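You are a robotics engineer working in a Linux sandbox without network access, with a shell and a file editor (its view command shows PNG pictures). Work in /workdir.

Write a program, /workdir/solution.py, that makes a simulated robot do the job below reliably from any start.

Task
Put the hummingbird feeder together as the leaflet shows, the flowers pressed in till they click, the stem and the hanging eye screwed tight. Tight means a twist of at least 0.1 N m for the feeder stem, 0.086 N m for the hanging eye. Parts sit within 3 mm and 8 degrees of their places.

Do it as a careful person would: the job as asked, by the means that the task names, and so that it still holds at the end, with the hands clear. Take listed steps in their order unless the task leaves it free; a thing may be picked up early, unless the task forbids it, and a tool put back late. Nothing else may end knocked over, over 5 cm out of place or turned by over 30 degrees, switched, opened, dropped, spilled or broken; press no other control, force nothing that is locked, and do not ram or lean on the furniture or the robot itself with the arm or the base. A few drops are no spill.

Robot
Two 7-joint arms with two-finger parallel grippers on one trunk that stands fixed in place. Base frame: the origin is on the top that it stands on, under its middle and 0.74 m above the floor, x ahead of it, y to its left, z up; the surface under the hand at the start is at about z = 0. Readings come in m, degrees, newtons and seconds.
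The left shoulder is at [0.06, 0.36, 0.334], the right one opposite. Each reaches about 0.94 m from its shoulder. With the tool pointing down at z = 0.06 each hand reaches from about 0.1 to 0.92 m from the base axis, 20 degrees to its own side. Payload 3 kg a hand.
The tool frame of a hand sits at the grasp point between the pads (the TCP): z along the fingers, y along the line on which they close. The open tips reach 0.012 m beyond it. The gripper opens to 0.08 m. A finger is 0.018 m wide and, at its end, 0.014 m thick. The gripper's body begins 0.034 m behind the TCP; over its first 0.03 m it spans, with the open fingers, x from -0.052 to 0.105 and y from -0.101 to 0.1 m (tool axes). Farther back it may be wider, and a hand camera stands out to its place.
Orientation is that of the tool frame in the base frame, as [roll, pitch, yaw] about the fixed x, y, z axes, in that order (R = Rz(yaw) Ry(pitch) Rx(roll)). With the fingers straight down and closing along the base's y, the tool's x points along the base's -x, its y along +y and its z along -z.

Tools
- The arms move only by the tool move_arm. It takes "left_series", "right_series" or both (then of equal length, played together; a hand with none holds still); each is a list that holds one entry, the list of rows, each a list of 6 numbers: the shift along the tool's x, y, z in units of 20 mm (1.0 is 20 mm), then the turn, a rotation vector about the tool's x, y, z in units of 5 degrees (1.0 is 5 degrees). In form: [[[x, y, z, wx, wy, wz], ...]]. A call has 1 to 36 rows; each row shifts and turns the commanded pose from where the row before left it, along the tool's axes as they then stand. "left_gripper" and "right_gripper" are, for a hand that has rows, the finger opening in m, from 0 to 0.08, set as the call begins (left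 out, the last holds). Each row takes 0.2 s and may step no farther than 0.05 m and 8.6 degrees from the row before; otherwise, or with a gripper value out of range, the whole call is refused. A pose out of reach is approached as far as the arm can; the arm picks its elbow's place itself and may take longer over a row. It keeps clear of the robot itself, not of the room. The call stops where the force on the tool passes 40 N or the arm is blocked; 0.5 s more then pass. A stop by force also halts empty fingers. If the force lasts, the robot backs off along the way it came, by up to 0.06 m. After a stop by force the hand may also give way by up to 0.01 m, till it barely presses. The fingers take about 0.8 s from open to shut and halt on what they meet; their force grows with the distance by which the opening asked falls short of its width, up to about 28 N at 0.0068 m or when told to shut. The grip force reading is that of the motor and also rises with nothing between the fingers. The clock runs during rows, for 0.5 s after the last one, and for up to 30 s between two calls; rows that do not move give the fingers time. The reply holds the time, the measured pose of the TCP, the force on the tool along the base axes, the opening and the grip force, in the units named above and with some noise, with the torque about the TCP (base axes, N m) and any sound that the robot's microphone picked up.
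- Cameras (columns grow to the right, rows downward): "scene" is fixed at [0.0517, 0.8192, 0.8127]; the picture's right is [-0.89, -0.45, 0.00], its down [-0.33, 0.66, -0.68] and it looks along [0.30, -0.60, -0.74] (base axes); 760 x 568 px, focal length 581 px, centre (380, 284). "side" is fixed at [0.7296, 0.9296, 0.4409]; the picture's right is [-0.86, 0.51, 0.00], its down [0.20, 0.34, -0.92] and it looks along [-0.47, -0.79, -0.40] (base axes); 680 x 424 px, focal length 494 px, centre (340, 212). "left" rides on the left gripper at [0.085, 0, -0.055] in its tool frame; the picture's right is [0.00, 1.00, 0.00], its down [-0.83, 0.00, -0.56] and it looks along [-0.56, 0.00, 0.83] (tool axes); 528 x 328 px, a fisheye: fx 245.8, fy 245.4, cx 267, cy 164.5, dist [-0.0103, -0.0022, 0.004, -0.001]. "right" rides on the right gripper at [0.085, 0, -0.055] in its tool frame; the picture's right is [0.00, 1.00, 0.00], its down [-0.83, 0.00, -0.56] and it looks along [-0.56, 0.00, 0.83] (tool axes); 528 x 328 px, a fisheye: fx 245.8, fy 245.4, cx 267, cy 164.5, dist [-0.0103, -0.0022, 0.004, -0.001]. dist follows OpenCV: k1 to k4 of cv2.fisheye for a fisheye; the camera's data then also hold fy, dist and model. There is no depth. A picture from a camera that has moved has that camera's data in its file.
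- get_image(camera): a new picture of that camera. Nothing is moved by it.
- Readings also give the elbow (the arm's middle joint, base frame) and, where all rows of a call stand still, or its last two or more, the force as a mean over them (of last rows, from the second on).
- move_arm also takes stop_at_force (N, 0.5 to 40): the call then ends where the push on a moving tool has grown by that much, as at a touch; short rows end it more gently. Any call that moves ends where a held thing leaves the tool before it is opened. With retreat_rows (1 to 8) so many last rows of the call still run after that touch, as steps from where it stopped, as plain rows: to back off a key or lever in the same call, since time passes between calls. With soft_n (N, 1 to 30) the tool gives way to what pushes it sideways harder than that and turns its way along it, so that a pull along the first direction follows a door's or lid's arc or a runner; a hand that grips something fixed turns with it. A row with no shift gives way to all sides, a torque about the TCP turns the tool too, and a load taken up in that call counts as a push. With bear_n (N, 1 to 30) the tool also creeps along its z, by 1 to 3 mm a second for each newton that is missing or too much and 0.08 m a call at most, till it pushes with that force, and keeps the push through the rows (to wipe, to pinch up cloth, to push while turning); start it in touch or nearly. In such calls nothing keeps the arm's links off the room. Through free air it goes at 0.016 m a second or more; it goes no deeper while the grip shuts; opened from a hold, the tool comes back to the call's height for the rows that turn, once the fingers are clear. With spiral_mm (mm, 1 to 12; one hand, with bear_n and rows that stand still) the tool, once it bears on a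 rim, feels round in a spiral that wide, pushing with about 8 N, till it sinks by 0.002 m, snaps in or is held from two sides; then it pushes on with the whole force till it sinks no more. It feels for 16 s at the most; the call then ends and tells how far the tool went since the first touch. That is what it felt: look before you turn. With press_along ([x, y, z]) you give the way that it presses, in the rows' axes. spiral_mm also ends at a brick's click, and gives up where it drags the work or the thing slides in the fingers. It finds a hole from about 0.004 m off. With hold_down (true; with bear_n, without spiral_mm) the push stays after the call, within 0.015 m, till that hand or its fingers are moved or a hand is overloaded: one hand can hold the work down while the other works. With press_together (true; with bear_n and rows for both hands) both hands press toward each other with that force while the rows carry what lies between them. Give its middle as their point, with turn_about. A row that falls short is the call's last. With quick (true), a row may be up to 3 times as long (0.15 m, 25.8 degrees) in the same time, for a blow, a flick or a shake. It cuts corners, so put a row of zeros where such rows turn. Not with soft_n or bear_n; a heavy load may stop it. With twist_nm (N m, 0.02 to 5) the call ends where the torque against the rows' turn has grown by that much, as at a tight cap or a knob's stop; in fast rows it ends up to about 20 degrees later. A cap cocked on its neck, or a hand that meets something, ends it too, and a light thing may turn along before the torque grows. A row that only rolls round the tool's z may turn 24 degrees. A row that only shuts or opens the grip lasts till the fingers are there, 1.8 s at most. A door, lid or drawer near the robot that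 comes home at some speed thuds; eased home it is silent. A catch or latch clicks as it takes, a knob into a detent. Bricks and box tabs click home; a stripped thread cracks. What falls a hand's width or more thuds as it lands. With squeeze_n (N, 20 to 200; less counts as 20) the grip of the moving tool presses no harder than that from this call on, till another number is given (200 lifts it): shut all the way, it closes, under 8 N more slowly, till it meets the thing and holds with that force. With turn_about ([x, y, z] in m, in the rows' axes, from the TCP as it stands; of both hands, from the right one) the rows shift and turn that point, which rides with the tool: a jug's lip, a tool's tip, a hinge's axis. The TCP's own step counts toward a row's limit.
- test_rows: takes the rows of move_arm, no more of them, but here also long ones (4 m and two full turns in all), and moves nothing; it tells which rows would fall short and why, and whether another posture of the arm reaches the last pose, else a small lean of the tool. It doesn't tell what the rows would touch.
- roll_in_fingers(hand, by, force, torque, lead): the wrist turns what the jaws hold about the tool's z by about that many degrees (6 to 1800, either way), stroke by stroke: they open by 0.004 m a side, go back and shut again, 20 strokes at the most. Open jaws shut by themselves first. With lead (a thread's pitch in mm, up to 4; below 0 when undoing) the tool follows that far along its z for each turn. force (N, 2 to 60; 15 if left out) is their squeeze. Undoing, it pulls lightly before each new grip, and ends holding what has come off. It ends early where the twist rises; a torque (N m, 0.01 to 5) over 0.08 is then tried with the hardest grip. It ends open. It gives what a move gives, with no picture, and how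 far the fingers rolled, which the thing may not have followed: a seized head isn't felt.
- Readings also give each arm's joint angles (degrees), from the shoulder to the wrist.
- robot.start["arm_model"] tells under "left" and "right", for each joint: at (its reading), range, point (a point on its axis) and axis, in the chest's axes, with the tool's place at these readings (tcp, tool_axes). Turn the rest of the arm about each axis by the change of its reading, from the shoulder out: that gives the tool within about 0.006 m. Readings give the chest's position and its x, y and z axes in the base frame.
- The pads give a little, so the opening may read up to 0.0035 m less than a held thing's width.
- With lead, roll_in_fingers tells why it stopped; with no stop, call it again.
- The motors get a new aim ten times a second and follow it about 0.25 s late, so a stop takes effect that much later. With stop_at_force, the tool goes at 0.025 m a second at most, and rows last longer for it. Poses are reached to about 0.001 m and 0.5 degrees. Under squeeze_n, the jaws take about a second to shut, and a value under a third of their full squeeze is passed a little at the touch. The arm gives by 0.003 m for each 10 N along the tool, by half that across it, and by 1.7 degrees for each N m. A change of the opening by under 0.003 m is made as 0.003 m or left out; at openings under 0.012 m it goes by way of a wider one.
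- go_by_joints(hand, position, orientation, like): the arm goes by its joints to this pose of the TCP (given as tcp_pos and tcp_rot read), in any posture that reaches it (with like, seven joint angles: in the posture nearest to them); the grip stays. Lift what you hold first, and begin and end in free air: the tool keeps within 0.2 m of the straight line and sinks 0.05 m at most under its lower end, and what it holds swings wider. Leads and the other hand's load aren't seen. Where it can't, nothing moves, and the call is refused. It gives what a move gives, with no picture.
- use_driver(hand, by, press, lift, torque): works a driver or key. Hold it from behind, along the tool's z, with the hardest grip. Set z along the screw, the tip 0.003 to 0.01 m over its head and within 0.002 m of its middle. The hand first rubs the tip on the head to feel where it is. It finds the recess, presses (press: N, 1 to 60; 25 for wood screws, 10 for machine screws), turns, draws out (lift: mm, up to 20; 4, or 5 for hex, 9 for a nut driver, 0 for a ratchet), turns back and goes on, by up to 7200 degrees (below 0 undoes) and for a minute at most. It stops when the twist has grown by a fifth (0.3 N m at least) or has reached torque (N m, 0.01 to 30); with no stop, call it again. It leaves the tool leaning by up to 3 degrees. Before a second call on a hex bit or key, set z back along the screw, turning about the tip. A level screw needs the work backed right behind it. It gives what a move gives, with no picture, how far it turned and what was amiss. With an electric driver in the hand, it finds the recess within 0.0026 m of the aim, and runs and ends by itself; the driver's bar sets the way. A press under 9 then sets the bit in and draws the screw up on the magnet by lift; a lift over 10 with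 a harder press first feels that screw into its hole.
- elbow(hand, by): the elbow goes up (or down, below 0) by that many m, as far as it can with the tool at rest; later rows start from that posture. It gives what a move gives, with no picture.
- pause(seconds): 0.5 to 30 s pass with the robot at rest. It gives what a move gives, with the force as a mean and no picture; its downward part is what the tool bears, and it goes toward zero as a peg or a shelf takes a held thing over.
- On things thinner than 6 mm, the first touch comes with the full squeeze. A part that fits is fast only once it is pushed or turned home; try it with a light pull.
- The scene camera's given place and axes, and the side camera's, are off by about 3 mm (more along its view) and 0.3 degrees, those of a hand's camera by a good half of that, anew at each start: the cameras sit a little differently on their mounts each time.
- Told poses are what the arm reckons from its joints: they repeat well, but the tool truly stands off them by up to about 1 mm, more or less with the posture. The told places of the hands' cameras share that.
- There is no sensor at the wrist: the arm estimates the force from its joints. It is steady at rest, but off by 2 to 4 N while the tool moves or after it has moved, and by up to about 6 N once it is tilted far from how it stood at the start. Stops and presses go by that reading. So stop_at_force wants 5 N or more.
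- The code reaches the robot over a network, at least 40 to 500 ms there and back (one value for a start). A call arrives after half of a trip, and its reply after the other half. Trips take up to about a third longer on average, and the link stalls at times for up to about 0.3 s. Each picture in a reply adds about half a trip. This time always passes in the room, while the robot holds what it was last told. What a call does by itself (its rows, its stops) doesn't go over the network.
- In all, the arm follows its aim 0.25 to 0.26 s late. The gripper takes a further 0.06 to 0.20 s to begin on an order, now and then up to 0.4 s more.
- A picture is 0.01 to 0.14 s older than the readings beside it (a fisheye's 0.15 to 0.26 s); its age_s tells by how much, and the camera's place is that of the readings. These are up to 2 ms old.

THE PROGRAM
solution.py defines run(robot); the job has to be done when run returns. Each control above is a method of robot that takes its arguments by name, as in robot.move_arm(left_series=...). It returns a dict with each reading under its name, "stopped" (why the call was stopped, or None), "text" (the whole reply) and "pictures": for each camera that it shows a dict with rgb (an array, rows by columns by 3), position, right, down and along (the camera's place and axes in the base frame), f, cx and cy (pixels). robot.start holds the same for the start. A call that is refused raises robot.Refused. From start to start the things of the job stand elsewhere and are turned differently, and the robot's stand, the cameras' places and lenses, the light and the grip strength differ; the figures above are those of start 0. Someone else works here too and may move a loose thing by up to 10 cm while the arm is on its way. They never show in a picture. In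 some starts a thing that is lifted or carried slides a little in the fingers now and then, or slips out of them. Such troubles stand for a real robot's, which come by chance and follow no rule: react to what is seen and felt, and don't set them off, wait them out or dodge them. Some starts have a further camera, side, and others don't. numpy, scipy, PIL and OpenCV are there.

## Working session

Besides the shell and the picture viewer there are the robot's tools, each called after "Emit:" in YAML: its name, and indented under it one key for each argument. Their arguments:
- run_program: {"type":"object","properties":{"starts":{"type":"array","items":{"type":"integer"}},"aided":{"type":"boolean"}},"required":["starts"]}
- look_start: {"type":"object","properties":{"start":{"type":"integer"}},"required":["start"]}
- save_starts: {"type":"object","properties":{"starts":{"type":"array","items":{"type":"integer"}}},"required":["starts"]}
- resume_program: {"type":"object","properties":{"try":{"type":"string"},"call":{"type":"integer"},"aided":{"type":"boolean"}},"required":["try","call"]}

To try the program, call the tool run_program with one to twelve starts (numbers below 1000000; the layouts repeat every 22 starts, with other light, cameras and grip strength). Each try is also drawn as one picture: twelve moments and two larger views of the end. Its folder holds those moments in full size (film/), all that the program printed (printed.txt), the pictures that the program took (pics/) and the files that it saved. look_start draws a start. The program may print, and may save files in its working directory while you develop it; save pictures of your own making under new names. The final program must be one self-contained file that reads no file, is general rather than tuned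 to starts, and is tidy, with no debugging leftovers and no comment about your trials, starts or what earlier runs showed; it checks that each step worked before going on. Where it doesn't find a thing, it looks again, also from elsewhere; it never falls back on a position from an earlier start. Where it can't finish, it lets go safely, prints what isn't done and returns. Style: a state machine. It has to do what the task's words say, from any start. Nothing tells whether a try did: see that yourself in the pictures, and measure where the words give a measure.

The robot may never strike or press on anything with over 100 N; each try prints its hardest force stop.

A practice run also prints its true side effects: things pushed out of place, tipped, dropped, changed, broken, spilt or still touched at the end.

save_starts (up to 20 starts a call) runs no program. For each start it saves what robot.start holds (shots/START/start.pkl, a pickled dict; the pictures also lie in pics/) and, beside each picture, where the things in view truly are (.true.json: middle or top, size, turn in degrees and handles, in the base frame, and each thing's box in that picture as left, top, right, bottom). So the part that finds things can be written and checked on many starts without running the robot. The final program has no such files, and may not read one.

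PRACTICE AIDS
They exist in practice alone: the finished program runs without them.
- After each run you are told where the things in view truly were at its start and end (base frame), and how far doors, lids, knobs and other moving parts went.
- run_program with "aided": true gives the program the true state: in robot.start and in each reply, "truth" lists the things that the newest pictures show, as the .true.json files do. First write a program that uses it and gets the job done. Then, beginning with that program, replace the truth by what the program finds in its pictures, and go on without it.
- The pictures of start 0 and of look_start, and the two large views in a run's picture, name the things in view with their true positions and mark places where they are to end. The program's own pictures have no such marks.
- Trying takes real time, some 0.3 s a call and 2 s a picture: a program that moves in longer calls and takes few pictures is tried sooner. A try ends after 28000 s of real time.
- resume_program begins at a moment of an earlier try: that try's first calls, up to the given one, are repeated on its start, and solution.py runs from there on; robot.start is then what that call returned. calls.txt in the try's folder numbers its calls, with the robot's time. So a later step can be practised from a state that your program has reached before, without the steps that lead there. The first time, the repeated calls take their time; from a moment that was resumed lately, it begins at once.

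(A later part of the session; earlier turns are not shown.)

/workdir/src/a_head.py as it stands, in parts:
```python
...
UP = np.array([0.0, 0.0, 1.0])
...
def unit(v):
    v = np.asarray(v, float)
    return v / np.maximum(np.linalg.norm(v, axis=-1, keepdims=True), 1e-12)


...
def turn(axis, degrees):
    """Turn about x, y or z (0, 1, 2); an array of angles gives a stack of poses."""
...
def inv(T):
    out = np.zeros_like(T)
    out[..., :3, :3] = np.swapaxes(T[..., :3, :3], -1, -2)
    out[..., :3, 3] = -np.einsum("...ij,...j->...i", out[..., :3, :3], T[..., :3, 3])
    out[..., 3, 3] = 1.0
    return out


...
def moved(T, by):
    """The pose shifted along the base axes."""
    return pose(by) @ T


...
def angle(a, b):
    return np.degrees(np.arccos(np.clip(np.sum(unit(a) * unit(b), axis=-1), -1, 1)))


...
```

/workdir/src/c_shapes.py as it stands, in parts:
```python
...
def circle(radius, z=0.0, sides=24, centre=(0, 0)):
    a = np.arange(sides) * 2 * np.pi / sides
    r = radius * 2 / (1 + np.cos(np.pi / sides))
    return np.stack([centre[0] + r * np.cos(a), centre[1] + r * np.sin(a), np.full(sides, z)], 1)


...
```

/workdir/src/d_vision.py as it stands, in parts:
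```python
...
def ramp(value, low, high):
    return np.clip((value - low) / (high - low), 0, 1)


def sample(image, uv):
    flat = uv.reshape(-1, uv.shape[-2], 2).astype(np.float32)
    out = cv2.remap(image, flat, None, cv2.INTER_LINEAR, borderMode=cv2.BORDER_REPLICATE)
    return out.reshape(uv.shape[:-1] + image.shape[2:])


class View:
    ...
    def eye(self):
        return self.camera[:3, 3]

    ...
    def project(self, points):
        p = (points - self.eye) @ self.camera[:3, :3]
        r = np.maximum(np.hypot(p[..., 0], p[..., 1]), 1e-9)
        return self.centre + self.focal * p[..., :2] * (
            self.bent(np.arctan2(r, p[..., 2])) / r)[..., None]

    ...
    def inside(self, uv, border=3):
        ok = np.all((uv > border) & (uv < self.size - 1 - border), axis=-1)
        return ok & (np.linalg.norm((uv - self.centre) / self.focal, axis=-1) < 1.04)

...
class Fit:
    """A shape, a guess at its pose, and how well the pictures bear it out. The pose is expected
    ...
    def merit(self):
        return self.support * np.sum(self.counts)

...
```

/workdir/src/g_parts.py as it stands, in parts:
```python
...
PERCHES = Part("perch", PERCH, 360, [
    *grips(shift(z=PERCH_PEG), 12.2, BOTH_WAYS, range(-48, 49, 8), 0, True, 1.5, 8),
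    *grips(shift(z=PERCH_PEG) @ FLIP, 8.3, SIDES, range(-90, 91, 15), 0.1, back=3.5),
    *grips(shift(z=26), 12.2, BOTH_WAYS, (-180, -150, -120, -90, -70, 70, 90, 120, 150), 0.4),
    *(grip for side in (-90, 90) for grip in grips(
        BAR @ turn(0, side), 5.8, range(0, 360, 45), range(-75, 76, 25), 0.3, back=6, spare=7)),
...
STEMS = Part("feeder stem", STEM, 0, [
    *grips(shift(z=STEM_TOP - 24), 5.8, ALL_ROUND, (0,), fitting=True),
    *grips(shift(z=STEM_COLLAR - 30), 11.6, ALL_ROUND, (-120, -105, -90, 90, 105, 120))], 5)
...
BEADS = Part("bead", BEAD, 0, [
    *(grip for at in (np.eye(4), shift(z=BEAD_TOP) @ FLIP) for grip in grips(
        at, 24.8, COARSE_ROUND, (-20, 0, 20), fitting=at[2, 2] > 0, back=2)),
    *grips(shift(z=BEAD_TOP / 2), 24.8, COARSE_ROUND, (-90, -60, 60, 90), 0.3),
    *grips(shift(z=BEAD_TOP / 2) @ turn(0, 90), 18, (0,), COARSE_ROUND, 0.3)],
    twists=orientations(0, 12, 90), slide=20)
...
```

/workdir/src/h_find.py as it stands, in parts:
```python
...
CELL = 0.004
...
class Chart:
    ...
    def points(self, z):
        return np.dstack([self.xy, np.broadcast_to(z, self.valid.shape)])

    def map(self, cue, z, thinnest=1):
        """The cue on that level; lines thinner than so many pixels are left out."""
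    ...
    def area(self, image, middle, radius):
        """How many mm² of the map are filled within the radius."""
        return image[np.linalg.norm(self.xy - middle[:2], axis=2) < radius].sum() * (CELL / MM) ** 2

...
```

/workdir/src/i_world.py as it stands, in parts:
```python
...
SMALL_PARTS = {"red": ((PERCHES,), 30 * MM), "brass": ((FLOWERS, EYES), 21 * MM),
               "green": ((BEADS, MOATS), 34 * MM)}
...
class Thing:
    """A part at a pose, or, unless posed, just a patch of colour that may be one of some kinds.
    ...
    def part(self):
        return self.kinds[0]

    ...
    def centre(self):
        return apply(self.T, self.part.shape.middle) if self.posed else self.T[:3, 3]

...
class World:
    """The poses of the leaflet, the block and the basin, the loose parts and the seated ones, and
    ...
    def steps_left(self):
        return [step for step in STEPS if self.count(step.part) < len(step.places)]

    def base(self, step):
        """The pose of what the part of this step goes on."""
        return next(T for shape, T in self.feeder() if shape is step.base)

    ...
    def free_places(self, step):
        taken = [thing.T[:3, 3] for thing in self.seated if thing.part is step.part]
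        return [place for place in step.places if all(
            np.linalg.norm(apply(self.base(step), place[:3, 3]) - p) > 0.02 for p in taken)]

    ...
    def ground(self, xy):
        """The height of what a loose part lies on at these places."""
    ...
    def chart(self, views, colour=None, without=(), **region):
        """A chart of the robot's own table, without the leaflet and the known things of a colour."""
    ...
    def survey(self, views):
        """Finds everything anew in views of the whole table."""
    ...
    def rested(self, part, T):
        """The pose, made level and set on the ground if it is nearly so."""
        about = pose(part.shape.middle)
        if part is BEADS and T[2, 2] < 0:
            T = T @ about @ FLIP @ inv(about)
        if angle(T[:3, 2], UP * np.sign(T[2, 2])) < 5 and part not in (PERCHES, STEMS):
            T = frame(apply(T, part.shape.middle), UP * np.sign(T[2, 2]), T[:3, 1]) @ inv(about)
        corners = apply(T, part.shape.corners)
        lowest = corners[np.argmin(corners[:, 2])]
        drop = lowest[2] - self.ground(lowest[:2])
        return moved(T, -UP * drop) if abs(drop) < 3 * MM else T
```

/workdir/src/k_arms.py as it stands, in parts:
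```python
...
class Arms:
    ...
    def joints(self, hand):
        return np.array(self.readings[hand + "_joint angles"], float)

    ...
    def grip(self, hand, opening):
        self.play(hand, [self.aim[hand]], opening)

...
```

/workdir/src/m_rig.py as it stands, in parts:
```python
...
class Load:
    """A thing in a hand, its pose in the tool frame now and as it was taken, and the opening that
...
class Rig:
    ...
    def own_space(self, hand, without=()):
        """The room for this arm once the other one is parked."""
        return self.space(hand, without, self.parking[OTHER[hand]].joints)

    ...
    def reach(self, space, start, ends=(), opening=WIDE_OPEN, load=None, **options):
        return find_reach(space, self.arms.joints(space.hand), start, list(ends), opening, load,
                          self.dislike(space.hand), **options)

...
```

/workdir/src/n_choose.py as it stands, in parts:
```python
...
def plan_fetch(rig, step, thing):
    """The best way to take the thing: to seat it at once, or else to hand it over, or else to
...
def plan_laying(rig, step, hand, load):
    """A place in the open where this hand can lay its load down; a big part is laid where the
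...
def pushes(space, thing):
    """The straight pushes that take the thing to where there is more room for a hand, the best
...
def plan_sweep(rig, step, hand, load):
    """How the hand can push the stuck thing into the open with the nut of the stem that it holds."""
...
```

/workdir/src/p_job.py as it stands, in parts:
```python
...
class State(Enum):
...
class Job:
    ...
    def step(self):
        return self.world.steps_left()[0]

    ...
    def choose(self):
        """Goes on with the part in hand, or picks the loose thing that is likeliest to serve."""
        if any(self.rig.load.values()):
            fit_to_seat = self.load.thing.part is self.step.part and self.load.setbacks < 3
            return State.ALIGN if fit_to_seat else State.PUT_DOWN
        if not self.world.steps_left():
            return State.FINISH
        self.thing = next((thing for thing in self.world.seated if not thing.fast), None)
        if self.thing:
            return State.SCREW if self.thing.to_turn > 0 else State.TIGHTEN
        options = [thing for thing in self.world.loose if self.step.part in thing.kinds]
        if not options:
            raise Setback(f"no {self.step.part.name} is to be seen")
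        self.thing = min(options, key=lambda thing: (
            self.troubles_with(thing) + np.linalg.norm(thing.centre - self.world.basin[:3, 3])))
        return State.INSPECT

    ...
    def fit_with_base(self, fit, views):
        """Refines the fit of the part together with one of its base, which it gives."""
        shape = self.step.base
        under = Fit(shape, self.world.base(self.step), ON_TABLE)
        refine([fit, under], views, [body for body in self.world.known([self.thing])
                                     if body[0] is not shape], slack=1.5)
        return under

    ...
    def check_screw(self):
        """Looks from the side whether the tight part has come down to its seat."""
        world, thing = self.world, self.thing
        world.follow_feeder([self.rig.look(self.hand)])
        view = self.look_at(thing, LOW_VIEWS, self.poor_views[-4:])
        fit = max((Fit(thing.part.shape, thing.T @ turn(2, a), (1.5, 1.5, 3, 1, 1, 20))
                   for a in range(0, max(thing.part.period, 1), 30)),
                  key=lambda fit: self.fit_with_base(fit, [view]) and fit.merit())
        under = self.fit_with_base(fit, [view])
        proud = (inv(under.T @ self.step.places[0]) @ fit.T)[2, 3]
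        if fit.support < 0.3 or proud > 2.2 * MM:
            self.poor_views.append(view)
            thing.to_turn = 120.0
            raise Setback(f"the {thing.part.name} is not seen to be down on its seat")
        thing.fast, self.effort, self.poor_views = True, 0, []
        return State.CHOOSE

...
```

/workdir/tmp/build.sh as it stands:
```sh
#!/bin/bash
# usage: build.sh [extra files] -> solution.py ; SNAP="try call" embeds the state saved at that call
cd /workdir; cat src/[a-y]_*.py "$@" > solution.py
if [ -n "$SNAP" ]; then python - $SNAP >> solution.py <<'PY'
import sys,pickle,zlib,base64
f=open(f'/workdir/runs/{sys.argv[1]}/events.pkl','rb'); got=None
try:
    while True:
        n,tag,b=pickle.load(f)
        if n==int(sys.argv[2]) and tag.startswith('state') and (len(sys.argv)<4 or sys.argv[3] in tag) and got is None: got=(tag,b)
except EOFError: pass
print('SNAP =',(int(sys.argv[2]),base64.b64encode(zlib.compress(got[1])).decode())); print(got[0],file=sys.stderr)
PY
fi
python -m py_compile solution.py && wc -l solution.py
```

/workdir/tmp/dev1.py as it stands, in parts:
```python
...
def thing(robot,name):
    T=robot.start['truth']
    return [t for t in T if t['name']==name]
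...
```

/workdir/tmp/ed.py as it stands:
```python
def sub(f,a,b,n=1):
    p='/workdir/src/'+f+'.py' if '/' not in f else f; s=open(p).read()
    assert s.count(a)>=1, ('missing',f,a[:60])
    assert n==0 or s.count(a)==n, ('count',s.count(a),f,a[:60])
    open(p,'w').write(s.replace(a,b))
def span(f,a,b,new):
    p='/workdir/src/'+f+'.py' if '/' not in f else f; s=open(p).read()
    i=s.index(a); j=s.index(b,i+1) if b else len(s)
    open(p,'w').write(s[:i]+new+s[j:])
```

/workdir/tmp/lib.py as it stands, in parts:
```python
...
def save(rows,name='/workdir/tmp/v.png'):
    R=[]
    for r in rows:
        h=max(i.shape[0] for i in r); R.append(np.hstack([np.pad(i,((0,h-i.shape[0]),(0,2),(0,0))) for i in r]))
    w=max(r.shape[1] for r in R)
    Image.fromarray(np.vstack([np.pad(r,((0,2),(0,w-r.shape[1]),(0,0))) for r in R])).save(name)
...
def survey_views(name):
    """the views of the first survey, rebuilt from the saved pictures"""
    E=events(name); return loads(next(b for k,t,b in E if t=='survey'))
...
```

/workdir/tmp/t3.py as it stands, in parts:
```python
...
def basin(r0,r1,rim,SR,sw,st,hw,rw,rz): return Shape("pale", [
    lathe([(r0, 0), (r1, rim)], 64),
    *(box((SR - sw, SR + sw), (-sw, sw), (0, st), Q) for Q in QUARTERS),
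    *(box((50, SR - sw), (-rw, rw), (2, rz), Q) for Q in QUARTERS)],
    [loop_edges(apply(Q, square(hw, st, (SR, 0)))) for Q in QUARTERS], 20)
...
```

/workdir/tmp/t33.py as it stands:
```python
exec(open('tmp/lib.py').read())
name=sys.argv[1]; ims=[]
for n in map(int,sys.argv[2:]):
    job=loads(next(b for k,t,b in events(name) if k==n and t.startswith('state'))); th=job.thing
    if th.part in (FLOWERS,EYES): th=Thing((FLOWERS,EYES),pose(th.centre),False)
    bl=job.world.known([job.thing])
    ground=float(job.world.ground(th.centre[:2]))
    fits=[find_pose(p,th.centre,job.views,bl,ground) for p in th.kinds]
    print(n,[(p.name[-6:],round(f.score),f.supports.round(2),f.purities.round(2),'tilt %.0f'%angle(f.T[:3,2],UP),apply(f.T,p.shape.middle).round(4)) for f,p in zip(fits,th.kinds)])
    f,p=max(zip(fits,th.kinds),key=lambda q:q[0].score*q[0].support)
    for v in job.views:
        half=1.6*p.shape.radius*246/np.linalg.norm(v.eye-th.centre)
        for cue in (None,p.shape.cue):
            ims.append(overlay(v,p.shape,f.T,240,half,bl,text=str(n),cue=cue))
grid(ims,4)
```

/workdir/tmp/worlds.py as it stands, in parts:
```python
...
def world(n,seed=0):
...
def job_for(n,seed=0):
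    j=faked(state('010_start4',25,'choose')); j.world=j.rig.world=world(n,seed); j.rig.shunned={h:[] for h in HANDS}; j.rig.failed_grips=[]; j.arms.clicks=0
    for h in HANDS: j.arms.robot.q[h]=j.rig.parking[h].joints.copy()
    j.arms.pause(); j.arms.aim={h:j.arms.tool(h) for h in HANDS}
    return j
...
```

```bash
cd /workdir; cat tmp/o1.txt; cat src/h_find.py
```

```text
0 perch(0.48,-0.13 t36) NONE; perch(0.34,-0.37 t90) meet l 8.7 2s; perch(0.41,-0.38 t36) seat r 5.6 0s; flower(0.18,-0.18 t180) meet l 8.2 7s; flower(0.17,-0.32 t0) NONE; eye(0.56,0.46 t90) meet l 7.1 0s | 19s


# --------------------------------------------------------------------------------------------
# Finding things in the pictures
# --------------------------------------------------------------------------------------------

CELL = 0.004
TABLE_HALF = 0.65
FLAT = (20, 20, 0.3, 0.1, 0.1, 15)


class Chart:
    """What several views show on a level over the table, as a map with x down and y across."""

    def __init__(self, views, blockers=(), low=(-0.08, -1.0), high=(0.84, 1.0)):
        self.views = views
        self.xy = np.stack(np.meshgrid(*(np.arange(a, b, CELL) for a, b in zip(low, high)),
                                       indexing="ij"), axis=-1)
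        self.open = [view.open_to_table(blockers) for view in views]
        self.valid = np.ones(self.xy.shape[:2], bool)

    def points(self, z):
        return np.dstack([self.xy, np.broadcast_to(z, self.valid.shape)])

    def map(self, cue, z, thinnest=1):
        """The cue on that level; lines thinner than so many pixels are left out."""
        points, total, weights = self.points(z), 0.0, 0.03
        for view, open_sight in zip(self.views, self.open):
            image = cv2.morphologyEx(view.cue(cue), cv2.MORPH_OPEN, np.ones((thinnest, thinnest)))
            uv, rays = view.project(points), unit(points - view.eye)
            weight = sample(open_sight, uv) * view.inside(uv) * rays[..., 2] ** 6
            total, weights = total + weight * sample(image, uv), weights + weight
        return (total / weights * self.valid).astype(np.float32)

    def covered(self, shape, T, z, margin):
        return shape.distance(apply(inv(T), self.points(z))) < margin

    def area(self, image, middle, radius):
        """How many mm² of the map are filled within the radius."""
        return image[np.linalg.norm(self.xy - middle[:2], axis=2) < radius].sum() * (CELL / MM) ** 2

    def spots(self, image, z, radius, least=110):
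        """The middles of the patches in the map that have at least so many mm²."""
        image, points = ramp(image, 0.2, 0.7), self.points(z)
        found = []
        while True:
            smooth = cv2.GaussianBlur(image, (0, 0), 0.4 * radius / CELL)
            middle = points[np.unravel_index(np.argmax(smooth), smooth.shape)]
            for _ in range(3):
                if self.area(image, middle, radius) < least:
                    return found
                near = np.linalg.norm(self.xy - middle[:2], axis=2) < radius
                middle = np.average(points[near], axis=0, weights=image[near])
            image[np.linalg.norm(self.xy - middle[:2], axis=2) < radius + CELL] = 0
            found.append(middle)

    def best_match(self, image, *zones):
        """Where the map agrees best with zones of (weight, test of the offsets x and y in mm)."""
        x, y = np.mgrid[-70:71, -70:71] * CELL / MM
        kernel = sum(weight * test(x, y) / test(x, y).sum() for weight, test in zones)
        score = cv2.filter2D(image, -1, kernel, borderType=cv2.BORDER_CONSTANT)
        best = np.unravel_index(np.argmax(score), score.shape)
        return self.xy[best], score[best]


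def ring(inner, outer):
    return lambda x, y: (np.hypot(x, y) >= inner) & (np.hypot(x, y) < outer)


def strip(near, far, inner, outer):
    return lambda x, y: (x >= near) & (x < far) & (np.abs(y) >= inner) & (np.abs(y) < outer)


def nearest_views(views, point, count=3):
    seeing = [view for view in views if view.seen(point[None])[0]]
    return sorted(seeing, key=lambda view: np.linalg.norm(view.eye - point))[:count]


def best_fit(shape, guesses, views, blockers=(), sigma=FLAT):
    views = nearest_views(views, apply(guesses[0], shape.middle)) or views
    fits = [refine([Fit(shape, T, sigma)], views, blockers, slack=1) for T in guesses]
    return max(fits, key=lambda fit: fit.support)


def table_ends(chart):
    """The y at which the robot's own table ends on either side."""
    rows = (chart.xy[:, 0, 0] > 0.1) & (chart.xy[:, 0, 0] < 0.68)
    ys, wood = chart.xy[0, :, 1], chart.map("wood", 0)[rows].mean(axis=0)
    middles, band = np.arange(-0.3, 0.3, CELL)[:, None], np.arange(CELL, 0.05, CELL)
    drops = sum(side * np.interp(middles + way * (TABLE_HALF - side * band), ys, wood)
                for way, side in product((-1, 1), repeat=2))
    middle = middles[np.argmax(drops.sum(axis=1)), 0]
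    return middle - TABLE_HALF, middle + TABLE_HALF


def find_leaflet(chart):
    far = chart.xy[..., 0] > 0.4
    xy, score = chart.best_match(
        chart.map("pale", 0.005) * far, (1, strip(5, 60, 0, 210)), (-0.7, strip(-35, -5, 0, 210)),
        (-0.3, strip(0, 40, 225, 275)))
    if score > 0.4:
        return best_fit(LEAFLET, [pose((*xy, 0)) @ turn(2, a) for a in (-4, 0, 4)], chart.views)
    return None


def find_block(chart):
    green = chart.map("green", BLOCK_TOP * MM) > 0.5
    labels, _ = ndimage.label(ndimage.binary_opening(green, iterations=2))
    sizes = np.bincount(labels.ravel())[1:]
    if sizes.max(initial=0) * CELL ** 2 < 0.02:
        return None
    xy, (a, b), yaw = cv2.minAreaRect(chart.xy[labels == np.argmax(sizes) + 1].astype(np.float32))
    return best_fit(BLOCK, [pose((*xy, 0)) @ turn(2, yaw + 90 * (a > b))], chart.views)


def find_basin(chart):
    """The open basin; the four sockets tell how it is turned."""
    pale = chart.map("pale", SOCKET_TOP * MM)
    red = cv2.dilate(chart.map("red", GUARD_TOP * MM), np.ones((7, 7)))
    xy, score = chart.best_match(pale - 2 * red, (0.3, ring(0, 25)), (0.7, ring(25, 70)),
                                 (-1, ring(80, 105)))
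    if score < 0.3:
        return None
    image = pale + chart.map("red", SOCKET_TOP * MM)
    x, y = np.moveaxis((chart.xy - xy) / MM, 2, 0)
    sockets = np.sum((image * np.exp(4j * np.arctan2(y, x)))[ring(83, 99)(x, y)])
    yaw = np.degrees(np.angle(sockets)) / 4
    return best_fit(BASIN, [pose((*xy, 0)) @ turn(2, yaw + a) for a in (-4, 4)], chart.views).T


def perch_marks(yaw):
    def test(x, y):
        off = np.radians(wrap(heading((x, y)) - yaw, 90))
        out, across = np.hypot(x, y) * np.cos(off), np.hypot(x, y) * np.abs(np.sin(off))
        return (out > 84) & (out < 124) & (across < np.where(out > 116, 22, 5))
    return test


def find_covered_basin(chart):
    """Roughly where the basin stands, by the four perches that stick out all round."""
    red = chart.map("red", 0.036)
    xy, score, yaw = max(((*chart.best_match(red, (1, perch_marks(yaw)), (-1, ring(84, 135))), yaw)
                          for yaw in range(0, 90, 4)), key=lambda match: match[1])
    return pose((*xy, 0)) @ turn(2, yaw) if score > 0.15 else None


def find_cover(chart):
    xy, score = chart.best_match(chart.map("red", COVER_PLATE * MM), (1, ring(0, 74)),
                                 (-0.5, ring(80, 100)))
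    return best_fit(COVER, [pose((*xy, 0))], chart.views) if score > 0.5 else None


def find_guard(chart, blockers):
    red, pale = chart.map("red", 0.043), chart.map("pale", 0.012)
    xy, score = chart.best_match(red + 0.5 * cv2.blur(pale, (25, 25)) * (red > 0.3),
                                 (1, ring(0, 14)), (-1, ring(20, 40)))
    return best_fit(GUARD, [pose((*xy, 0))], chart.views, blockers) if score > 0.5 else None


def find_standing_stem(chart, ground, blockers):
    """The stem shows at the same spot on all the levels of its height, and its shaft is brass
    from wherever it is seen."""
    image = np.mean([cv2.dilate(chart.map("brass", z), np.ones((2, 2)))
                     for z in np.arange(0.04, 0.125, 0.012)], axis=0)
    image, fits = cv2.blur(image, (2, 2)), []
    for _ in range(3):
        xy = chart.xy[np.unravel_index(np.argmax(image), image.shape)]
        image[np.linalg.norm(chart.xy - xy, axis=2) < 0.02] = 0
        fit = best_fit(STEM, [pose((*xy, min(ground(xy), SOCKET_FLOOR * MM)))], chart.views,
                       blockers, (20, 20, 1, 2, 2, 1))
        shaft = apply(fit.T, np.outer(np.arange(40, 90, 3) * MM, UP))
        fit.score = np.mean(np.concatenate([[0.0], *(
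            sample(view.cue("brass"), view.project(shaft)[None])[0][view.seen(shaft, blockers)]
            for view in chart.views)]))
        fits.append(fit)
    fit = max(fits, key=lambda fit: fit.score)
    return fit if fit.score > 0.5 else None


def find_lying_stem(chart, ground, blockers):
    def along(yaw, inner, outer):
        c, s = turn(2, yaw)[:2, 0]
        return lambda x, y: strip(-75, 75, inner, outer)(c * x + s * y, c * y - s * x)

    brass = chart.map("brass", ground(chart.xy) + 0.011)
    xy, score, yaw = max(((*chart.best_match(brass, (1, along(yaw, 0, 5)), (-1, along(yaw, 16, 26))),
                           yaw) for yaw in range(0, 180, 5)), key=lambda match: match[1])
    guesses = [pose((*xy, ground(xy) + 0.011)) @ turn(2, yaw + flip) @ turn(1, 92)
               @ shift(z=slide) @ pose(-STEM.middle) for flip in (0, 180) for slide in (0, 0.012)]
    fit = best_fit(STEM, guesses, chart.views, blockers, (20, 20, 5, 5, 5, 15))
    return fit if score > 0.35 and fit.support > 0.3 else None


class Patch:
    """The pixels round a point, on a square grid across the line of sight: what speaks for the
    part being there (up to 1) and what against (down to -1)."""

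    def __init__(self, view, centre, wanted, cell, half, blockers):
        self.view, self.blockers, self.cell = view, blockers, cell
        self.axes = frame(centre, centre - view.eye, view.camera[:3, 1])[:3, :3]
        self.distance = np.linalg.norm(centre - view.eye)
        grid = np.mgrid[-half:half, -half:half].reshape(2, -1).T + 0.5
        self.points = centre + grid * cell @ self.axes[:, :2].T
        uv = view.project(self.points)
        self.colour = sample(view.cue(wanted.cue), uv[None])[0]
        alike = [(shape, T) for shape, T in blockers if shape.colour == wanted.colour]
        telling = view.seen(view.eye + 2 * (self.points - view.eye) * 0.6, alike)
        against = np.where(view.seen(self.points, blockers), 1.0, 0.15)
        self.evidence = np.where(telling, self.colour - (1 - self.colour) * against, -0.1)

    def rate(self, shape, T):
        """The evidence within the visible outline in mm², and that outline's area."""
        eye = apply(inv(T), self.view.eye)
        rays = apply(inv(T), self.points) - eye
        depth = np.min([solid.entry(eye, rays) for solid in shape.solids], axis=0)
        met = np.flatnonzero(np.isfinite(depth))
        hits = apply(T, eye + rays[met] * depth[met, None] * 0.995)
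        met = met[self.view.seen(hits, self.blockers)]
        return np.array([self.evidence[met].sum(), len(met)]) * (self.cell / MM) ** 2


def hole_contrast(shape, T, views, blockers=(), most=1):
    """From -1 where the holes that should show are missing to 1 where they are plainly dark."""
    contrasts = []
    for view in views:
        for cue, points, outward in shape.contours(apply(inv(T), view.eye))[1:]:
            points, outward = apply(T, points), outward @ T[:3, :3].T
            seen = view.seen(points, blockers)
            if seen.sum() > 4:
                inner, outer = (sample(view.cue(cue), view.project(
                    points[seen] + side * 1.5 * MM * outward[seen])[None]) for side in (-1, 1))
                contrasts.append(np.clip(np.mean(inner - outer) / 0.2 - 1, -1, most))
    return np.mean(contrasts) if contrasts else 0.0


def rough_poses(part, centre, views, blockers, ground, count):
    """The poses whose outlines match the colour near this point best, as different as can be."""
    half, play = 16, 7
    number = np.arange(len(part.turns))
    total, rows, aims = np.zeros(len(number)), [], []
    for view in views:
        patch = Patch(view, centre, part.shape, part.cell, half + play, blockers)
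        p = part.dots @ (np.swapaxes(part.turns, 1, 2) @ patch.axes.astype(np.float32))
        cells = p[..., :2] / (part.cell * (1 + p[..., 2:] / patch.distance)) * 0.95 + half
        cells = np.clip(cells.astype(int), 0, 2 * half - 1)
        outline = np.zeros((len(number), 4 * half * half), np.float32)
        outline[number[:, None], cells[..., 0] * 2 * half + cells[..., 1]] = 1
        windows = np.lib.stride_tricks.sliding_window_view(
            patch.evidence.reshape(2 * (half + play), -1).astype(np.float32), (2 * half,) * 2)
        scores = outline @ windows.reshape(-1, 4 * half * half).T
        total += scores.max(axis=1)
        rows += list(patch.axes.T[:2])
        aims += list((np.array(np.divmod(scores.argmax(axis=1), 2 * play + 1)) - play) * part.cell)
    lowest = (part.turns[:, 2] @ (part.shape.corners - part.shape.middle).T).min(axis=1)
    rows, aims = np.array(rows + [0.25 * UP]), np.array(aims + [0.25 * (ground - lowest - centre[2])])
    offsets = np.linalg.lstsq(rows, aims, rcond=None)[0]
    total -= 2 * np.minimum(np.sum((rows @ offsets - aims) ** 2, axis=0) / part.cell ** 2, 9)
    found = []
    for _ in range(count):
        best = np.argmax(total)
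        if np.isinf(total[best]):
            break
        R = part.turns[best].astype(float)
        found.append(pose(centre + offsets[:, best] - R @ part.shape.middle,
                          Rotation.from_matrix(R).as_matrix()))
        alike = angle(part.turns[:, :, 2], R[:, 2]) < 25
        if part.period > 90:
            alike &= np.abs(wrap(angle(part.turns[:, :, 0], R[:, 0]), part.period)) < 25
        total[alike] = -np.inf
    return found


def appraise(fit, part, views, blockers):
    """Gives the fit its score, by which it compares with others, and its share of true colour."""
    centre = apply(fit.T, part.shape.middle)
    rates = np.array([Patch(view, centre, part.shape, part.cell / 2, 32, blockers).rate(
        part.shape, fit.T) for view in views])
    fit.purities = rates[:, 0] / np.maximum(rates[:, 1], 1)
    fit.score = (rates[:, 0].mean() * (0.5 + 0.5 * fit.support)
                 + 30 * hole_contrast(part.shape, fit.T, views, blockers))
    return fit


def find_pose(part, centre, views, blockers, ground, former=()):
    """The best pose of this part near the point, however it lies."""
    guesses = rough_poses(part, centre, views, blockers, ground, 5)
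    if len(part.twists):
        T = refine([Fit(part.shape, guesses[0])], views, blockers).T
        about = pose(part.shape.middle)
        guesses = sorted((T @ about @ twist @ inv(about) for twist in part.twists),
                         key=lambda T: -hole_contrast(part.shape, T, views, blockers, 9))[:2]
    fits = [refine([Fit(part.shape, T, (8, 8, 8, 20, 20, 20))], views, blockers, (5, 5, 3, 3, 2, 2))
            for T in [*guesses, *former]]
    return max((appraise(fit, part, views, blockers) for fit in fits), key=lambda fit: fit.score)
```

```bash
cd /workdir; export OMP_NUM_THREADS=1 OPENBLAS_NUM_THREADS=1; sleep 20; cat tmp/o1.txt; ls runs; cat > tmp/t40.py <<'E'
exec(open('tmp/lib.py').read())
for name in sys.argv[1:]:
    try: views=survey_views(name)
    except Exception as e: print(name,'no survey'); continue
    w=World(); t=time.time()
    import io,contextlib
    with contextlib.redirect_stdout(io.StringIO()): w.survey(views)
    cnt={}
    for th in w.loose: cnt[th.part.name.split()[-1]]=cnt.get(th.part.name.split()[-1],0)+1
    print(name,cnt,'block',w.block is not None,'leaflet',w.leaflet is not None,[(th.centre[:2]*1000).round().tolist() for th in w.loose if th.part is BEADS],'%.0fs'%(time.time()-t))
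E
python tmp/t40.py $(ls runs | grep -E '^0(1[0-9]|2[0-9])' | tail -22)
```

```text
0 perch(0.48,-0.13 t36) NONE; perch(0.34,-0.37 t90) meet l 8.7 2s; perch(0.41,-0.38 t36) seat r 5.6 0s; flower(0.18,-0.18 t180) meet l 8.2 7s; flower(0.17,-0.32 t0) NONE; eye(0.56,0.46 t90) meet l 7.1 0s | 19s
11 perch(0.47,-0.42 t36) layi r 4.2 1s; perch(0.56,-0.49 t36) layi r 3.6 1s; flower(0.21,-0.59 t123) layi r 8.7 10s; stem(0.41,-0.47 t0) layi r 7.5 2s; eye(0.43,0.24 t90) meet r 7.8 0s | 28s
5 perch(0.50,-0.10 t36) layi r 4.6 1s; perch(0.24,-0.37 t36) layi r 18.2 1s; eye(0.22,0.42 t90) layi l 8.2 1s | 13s
003_start4
004_start0
005_start0
006_start17
007_start0
007_start12
008_start0
008_start12
008_start3
008_start6
009_start4
010_start4
011_start4
012_start4
013_start4
014_start4
015_start4
016_start4
017_start1
017_start4
018_start1
018_start4
019_start1
019_start4
020_start1
020_start4
021_start1
021_start3
022_start1
022_start3
023_start23
023_start3
024_start23
024_start25
025_start23
025_start25
026_start23
026_start25
027_start1
027_start12
027_start4
027_start6
028_start4
029_start15
029_start2
029_start26
029_start28
020_start4 no survey
021_start1 no survey
021_start3 no survey
022_start1 no survey
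022_start3 no survey
023_start23 no survey
023_start3 no survey
024_start23 no survey
024_start25 no survey
025_start23 {'cover': 1, 'guard': 1, 'stem': 1, 'perch': 4, 'flower': 5, 'bead': 2} block True leaflet True [[259.0, 613.0], [627.0, 601.0]] 6s
025_start25 {'cover': 1, 'guard': 1, 'stem': 1, 'perch': 4, 'flower': 5, 'bead': 2} block True leaflet True [[410.0, 635.0], [302.0, 632.0]] 6s
026_start23 {'cover': 1, 'guard': 1, 'stem': 1, 'perch': 4, 'flower': 5, 'bead': 2} block True leaflet True [[260.0, 613.0], [627.0, 601.0]] 7s
026_start25 {'cover': 1, 'guard': 1, 'stem': 1, 'perch': 4, 'flower': 5, 'bead': 2} block True leaflet True [[410.0, 635.0], [302.0, 632.0]] 6s
027_start1 {'cover': 1, 'guard': 1, 'stem': 1, 'perch': 4, 'flower': 5, 'bead': 2} block True leaflet True [[260.0, 611.0], [629.0, 597.0]] 6s
027_start12 {'cover': 1, 'guard': 1, 'stem': 1, 'perch': 4, 'flower': 5, 'bead': 2} block True leaflet True [[309.0, 169.0], [468.0, 233.0]] 6s
027_start4 {'cover': 1, 'guard': 1, 'stem': 1, 'perch': 4, 'flower': 5, 'bead': 2} block True leaflet True [[352.0, 675.0], [178.0, 646.0]] 6s
027_start6 {'cover': 1, 'guard': 1, 'stem': 1, 'perch': 4, 'flower': 5, 'bead': 2} block True leaflet True [[207.0, 560.0], [684.0, 418.0]] 6s
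028_start4 no survey
029_start15 {'cover': 1, 'guard': 1, 'stem': 1, 'perch': 4, 'flower': 5, 'bead': 2} block True leaflet True [[328.0, 635.0], [398.0, 528.0]] 6s
029_start2 {'cover': 1, 'guard': 1, 'stem': 1, 'perch': 4, 'flower': 5, 'bead': 2} block True leaflet True [[361.0, 489.0], [342.0, 372.0]] 6s
029_start26 {'cover': 1, 'guard': 1, 'stem': 1, 'perch': 4, 'flower': 5, 'bead': 2} block True leaflet True [[350.0, 676.0], [177.0, 648.0]] 6s
029_start28 {'cover': 1, 'guard': 1, 'stem': 1, 'perch': 4, 'flower': 8, 'bead': 2} block True leaflet True [[207.0, 560.0], [685.0, 420.0]] 7s
```

```bash
cd /workdir; export OMP_NUM_THREADS=1 OPENBLAS_NUM_THREADS=1; cat > tmp/t41.py <<'E'
exec(open('tmp/lib.py').read())
name=sys.argv[1]; views=survey_views(name); w=World(); w.survey(views)
ch=w.chart(views,'brass'); z=w.ground(ch.xy)+0.012
P=ch.points(z); tot=0;ww_=0.001
for v,o in zip(views,ch.open):
    uv=v.project(P); r=unit(P-v.eye); ww=(sample(o,uv)*v.inside(uv)*r[...,2]**6)[...,None]
    tot=tot+ww*np.dstack([sample(np.ascontiguousarray(v.rgb[...,c]),uv) for c in range(3)]); ww_=ww_+ww
im=cv2.resize((tot/ww_).clip(0,255).astype(np.uint8),None,fx=2,fy=2)
m=cv2.resize(np.dstack([(ch.map(c,z,3)*255).astype(np.uint8) for c in ('red','brass','green')]),None,fx=2,fy=2)
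for th in w.loose:
    if not th.posed:
        p=(th.centre[:2]-ch.xy[0,0])/CELL*2
        cv2.circle(m,(int(p[1]),int(p[0])),14,(255,255,255),1)
save([[im],[m]])
E
cat > tmp/t42.py <<'E'
exec(open('tmp/lib.py').read()); exec(open('tmp/worlds.py').read())
def seat(j,th):
    st=j.step; w=j.world; w.loose.remove(th); th.T=w.base(st)@w.free_places(st)[0]; w.seated.append(th)
for n in map(int,sys.argv[1:]):
    j=job_for(n); w=j.world; fails={}
    while w.steps_left() and j.step.part is not STEMS:
        ths=[t for t in w.loose if t.part is j.step.part]
        if not ths: print(n,'missing'); w.loose.append(Thing((j.step.part,),np.eye(4))); seat(j,w.loose[-1]); continue
        th=min(ths,key=lambda t:fails.get(id(t),0)+np.linalg.norm(t.centre-w.basin[:3,3])); p=plan_fetch(j.rig,j.step,th)
        if p: seat(j,th); continue
        fails[id(th)]=fails.get(id(th),0)+1
        if fails[id(th)]<2: continue
        stem=next(t for t in w.loose if t.part is STEMS); w.stuck=th; t=time.time()
        print(n,th.part.name,th.centre.round(3),'pushes',np.round(pushes(j.rig.own_space('right',[stem,th]),th)[:4],3).tolist())
        p=plan_fetch(j.rig,j.step,stem)
        print('  stem plan',p and (p.hand,p.onward.__name__,round(p.cost,1)),'%.0fs'%(time.time()-t))
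        if p and p.onward is plan_sweep:
            load=Load(stem,inv(p.grip.T),p.grip.width); s=plan_sweep(j.rig,j.step,p.hand,load)
            print('  sweep',(s.first@load.T)[:3,3].round(3),(s.last@load.T)[:3,3].round(3),'tilt %.0f'%angle((s.first@load.T)[:3,2],UP),'q',s.reach.joints.round())
            th.T=moved(th.T,s.goal-th.centre); l=plan_laying(j.rig,j.step,p.hand,load); print('  laying',l and (l.T@load.T)[:3,3].round(3))
            if l: stem.T=l.T@load.T
        elif p:
            load=Load(stem,inv(p.grip.T),p.grip.width); l=plan_laying(j.rig,j.step,p.hand,load); stem.T=l.T@load.T; print('  laid',stem.T[:3,3].round(3))
        w.stuck=None
        if fails[id(th)]>4 or p is None: print('  GIVE UP'); seat(j,th)
    print(n,'done',flush=True)
E
(timeout 550 python tmp/t42.py 0 10 12 > tmp/o1.txt 2>&1 &); python tmp/t41.py 029_start28; sleep 100; cat tmp/o1.txt
```

```text
  survey [(' cover', 473, 651), (' guard', 384, 402), ('r stem', 408, -118), ('perch', 528, -179), ('perch', 489, 129), ('perch', 99, -206), ('perch', 369, -295), ('flower', 177, -192), ('flower', 167, -74), ('flower', 215, -118), ('flower', 489, 273), ('flower', 209, -75), ('flower', 633, -189), ('flower', 609, -165), ('flower', 655, -162), ('bead', 207, 560), ('bead', 685, 420)]
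0 perch [ 0.48 -0.13  0.01] pushes []
  stem plan ('right', 'plan_laying', np.float64(3.8)) 2s
  laid [ 0.56 -0.32  0.  ]
0 feeding flower [ 0.17 -0.32  0.01] pushes [[0.075, 315.0, 0.13], [0.075, 90.0, 0.13], [0.071, 75.0, 0.1], [0.066, 330.0, 0.13]]
  stem plan ('right', 'plan_sweep', np.float64(2.5)) 5s
  sweep [ 0.17 -0.35  0.01] [ 0.17 -0.21  0.01] tilt 42 q [ -2. -18.  -6. 164.   3.  76. -25.]
  laying [ 0.56 -0.32  0.  ]
0 done
10 feeding flower [ 0.19 -0.37  0.01] pushes [[0.052, 285.0, 0.1], [0.052, 270.0, 0.13], [0.049, 45.0, 0.07], [0.046, 315.0, 0.06]]
  stem plan ('right', 'plan_sweep', np.float64(3.0)) 3s
  sweep [ 0.19 -0.33  0.01] [ 0.19 -0.47  0.01] tilt 42 q [  1. -13.   1. 159.   4.  76. -57.]
  laying [0.23 0.16 0.  ]
10 done
12 perch [ 0.18 -0.38  0.01] pushes [[0.05, 60.0, 0.09], [0.047, 75.0, 0.11], [0.042, 270.0, 0.11], [0.04, 285.0, 0.08]]
  stem plan ('right', 'plan_sweep', np.float64(3.6)) 4s
  sweep [ 0.16 -0.42  0.01] [ 0.21 -0.33  0.01] tilt 42 q [-36. -17.  -2. 163.   3.  76. -57.]
  laying [ 0.56 -0.61  0.  ]
12 perch [ 0.12 -0.46  0.01] pushes [[0.091, 240.0, 0.13], [0.088, 255.0, 0.12], [0.088, 270.0, 0.1], [0.077, 285.0, 0.09]]
  stem plan ('right', 'plan_sweep', np.float64(1.9)) 3s
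  sweep [ 0.14 -0.42  0.01] [ 0.07 -0.54  0.01] tilt 42 q [-24. -19.  -5. 165.  -4.  76.  -1.]
  laying [ 0.56 -0.61  0.  ]
12 done
```

View /workdir/tmp/v.png

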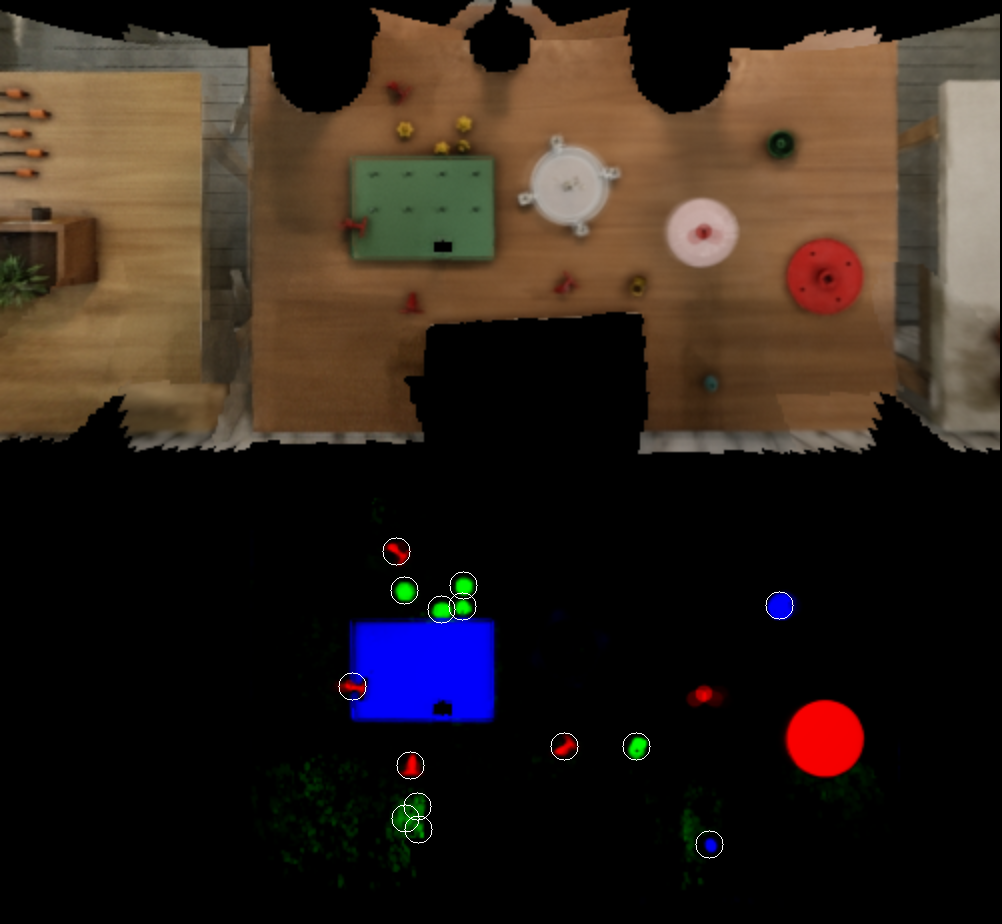

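```bash
cd /workdir; export OMP_NUM_THREADS=1 OPENBLAS_NUM_THREADS=1; cat > tmp/t43.py <<'E'
exec(open('tmp/lib.py').read())
import io,contextlib
for name in sys.argv[1:]:
    views=survey_views(name); w=World()
    with contextlib.redirect_stdout(io.StringIO()): w.survey(views)
    out=[]
    for c,(kinds,size) in SMALL_PARTS.items():
        ch=w.chart(views,c); z=w.ground(ch.xy)+0.012; im=ch.map(c,z,3)
        out.append(c+' '+' '.join('%d/%d'%(ch.area(ramp(im,0.2,0.7),t.centre,size),ch.area(ramp(im,0.4,0.8),t.centre,size)) for t in w.loose if t.part in kinds))
    print(name,' | '.join(out))
E
python tmp/t43.py 025_start23 025_start25 027_start1 027_start12 027_start4 027_start6 029_start15 029_start2 029_start26 029_start28; python tmp/t33.py 029_start28 955 1286 1402
```

```text
025_start23 red 832/656 771/560 747/567 658/502 | brass 1010/937 931/821 890/798 859/713 936/807 | green 2286/2143 596/514
025_start25 red 827/664 824/591 689/572 762/554 | brass 957/867 946/875 987/896 821/715 571/492 | green 2402/2167 482/435
027_start1 red 815/640 752/561 702/541 632/472 | brass 1038/955 942/831 866/772 839/756 877/759 | green 2237/2077 486/418
027_start12 red 914/789 760/637 790/604 694/460 | brass 1011/927 906/822 849/745 796/659 677/606 | green 2351/2155 549/506
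027_start4 red 777/641 771/601 829/640 700/510 | brass 1175/1081 1035/909 1035/950 1006/883 1024/915 | green 2366/2238 490/460
027_start6 red 820/608 723/545 599/456 563/329 | brass 1048/941 938/825 883/798 904/806 561/451 | green 2312/2078 519/450
029_start15 red 832/613 766/586 648/494 634/479 | brass 1098/969 936/807 1096/1005 905/796 832/720 | green 2300/2131 463/425
029_start2 red 854/677 807/621 781/635 381/322 | brass 981/876 966/847 961/874 908/812 858/730 | green 2543/2343 559/517
029_start26 red 902/698 814/664 692/519 563/385 | brass 1104/1026 1089/974 872/786 807/715 457/343 | green 2160/2050 516/455
029_start28 red 795/614 698/525 654/486 584/384 | brass 1095/951 952/845 962/844 1056/958 716/624 462/103 302/36 243/92 | green 2227/2060 498/439
955 [('bead', 377, array([0.83, 0.73]), array([0.86, 0.72]), 'tilt 8', array([0.69, 0.42, 0.01]))]
1286 [('bead', 356, array([0.79, 0.86]), array([0.73, 0.72]), 'tilt 2', array([0.69, 0.42, 0.01]))]
1402 [('bead', 374, array([0.8 , 0.73]), array([0.79, 0.78]), 'tilt 8', array([0.69, 0.42, 0.01]))]
```

View /workdir/tmp/v.png

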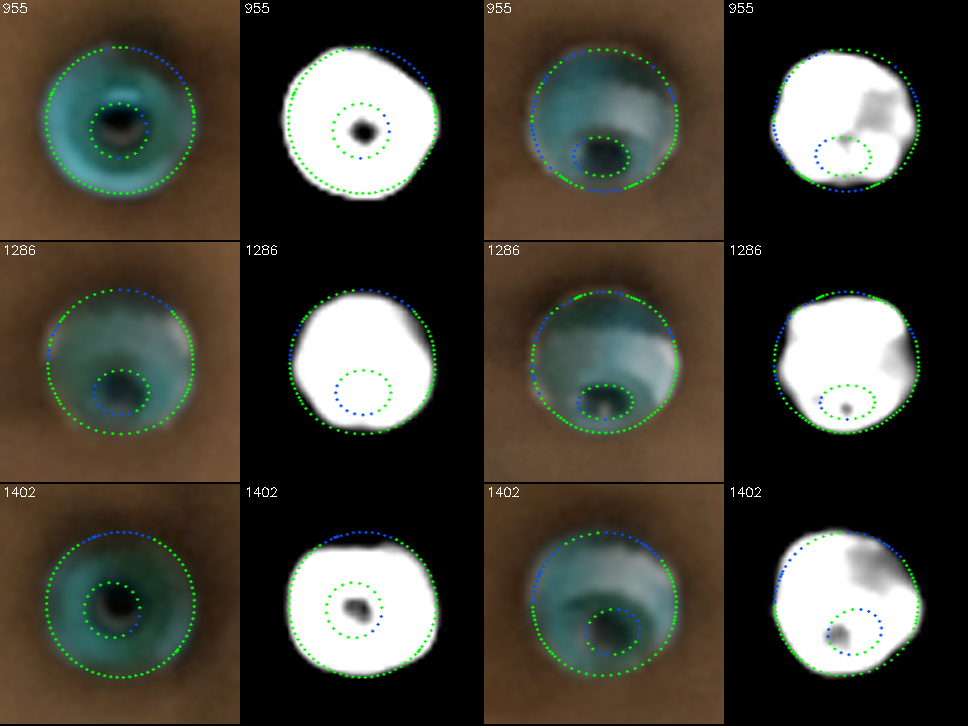

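```bash
cd /workdir; python - <<'E'
exec(open('tmp/ed.py').read())
sub('h_find','image, points = ramp(image, 0.2, 0.7), self.points(z)','image, points = ramp(image, 0.4, 0.8), self.points(z)')
sub('i_world','''        if angle(T[:3, 2], UP * np.sign(T[2, 2])) < 5 and part not in (PERCHES, STEMS):
''','''        if angle(T[:3, 2], UP * np.sign(T[2, 2])) < {PERCHES: 0, STEMS: 0, BEADS: 15}.get(part, 5):
''')
sub('p_job','''        fit = max((Fit(thing.part.shape, thing.T @ turn(2, a), (1.5, 1.5, 3, 1, 1, 20))
                   for a in range(0, max(thing.part.period, 1), 30)),
                  key=lambda fit: self.fit_with_base(fit, [view]) and fit.merit())
        under = self.fit_with_base(fit, [view])
''','''        fits = [Fit(thing.part.shape, thing.T @ turn(2, a), (1.5, 1.5, 3, 1, 1, 20))
                for a in range(0, max(thing.part.period, 1), 30)]
        fit, under = max(((fit, self.fit_with_base(fit, [view])) for fit in fits),
                         key=lambda pair: pair[0].merit())
''')
sub('p_job','''        if not self.world.steps_left():
            return State.FINISH
''','''        if not self.world.steps_left():
            return State.FINISH
        self.world.stuck = None
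''')
E
tmp/build.sh tmp/z_dev.py
```

```text
2975 solution.py
```

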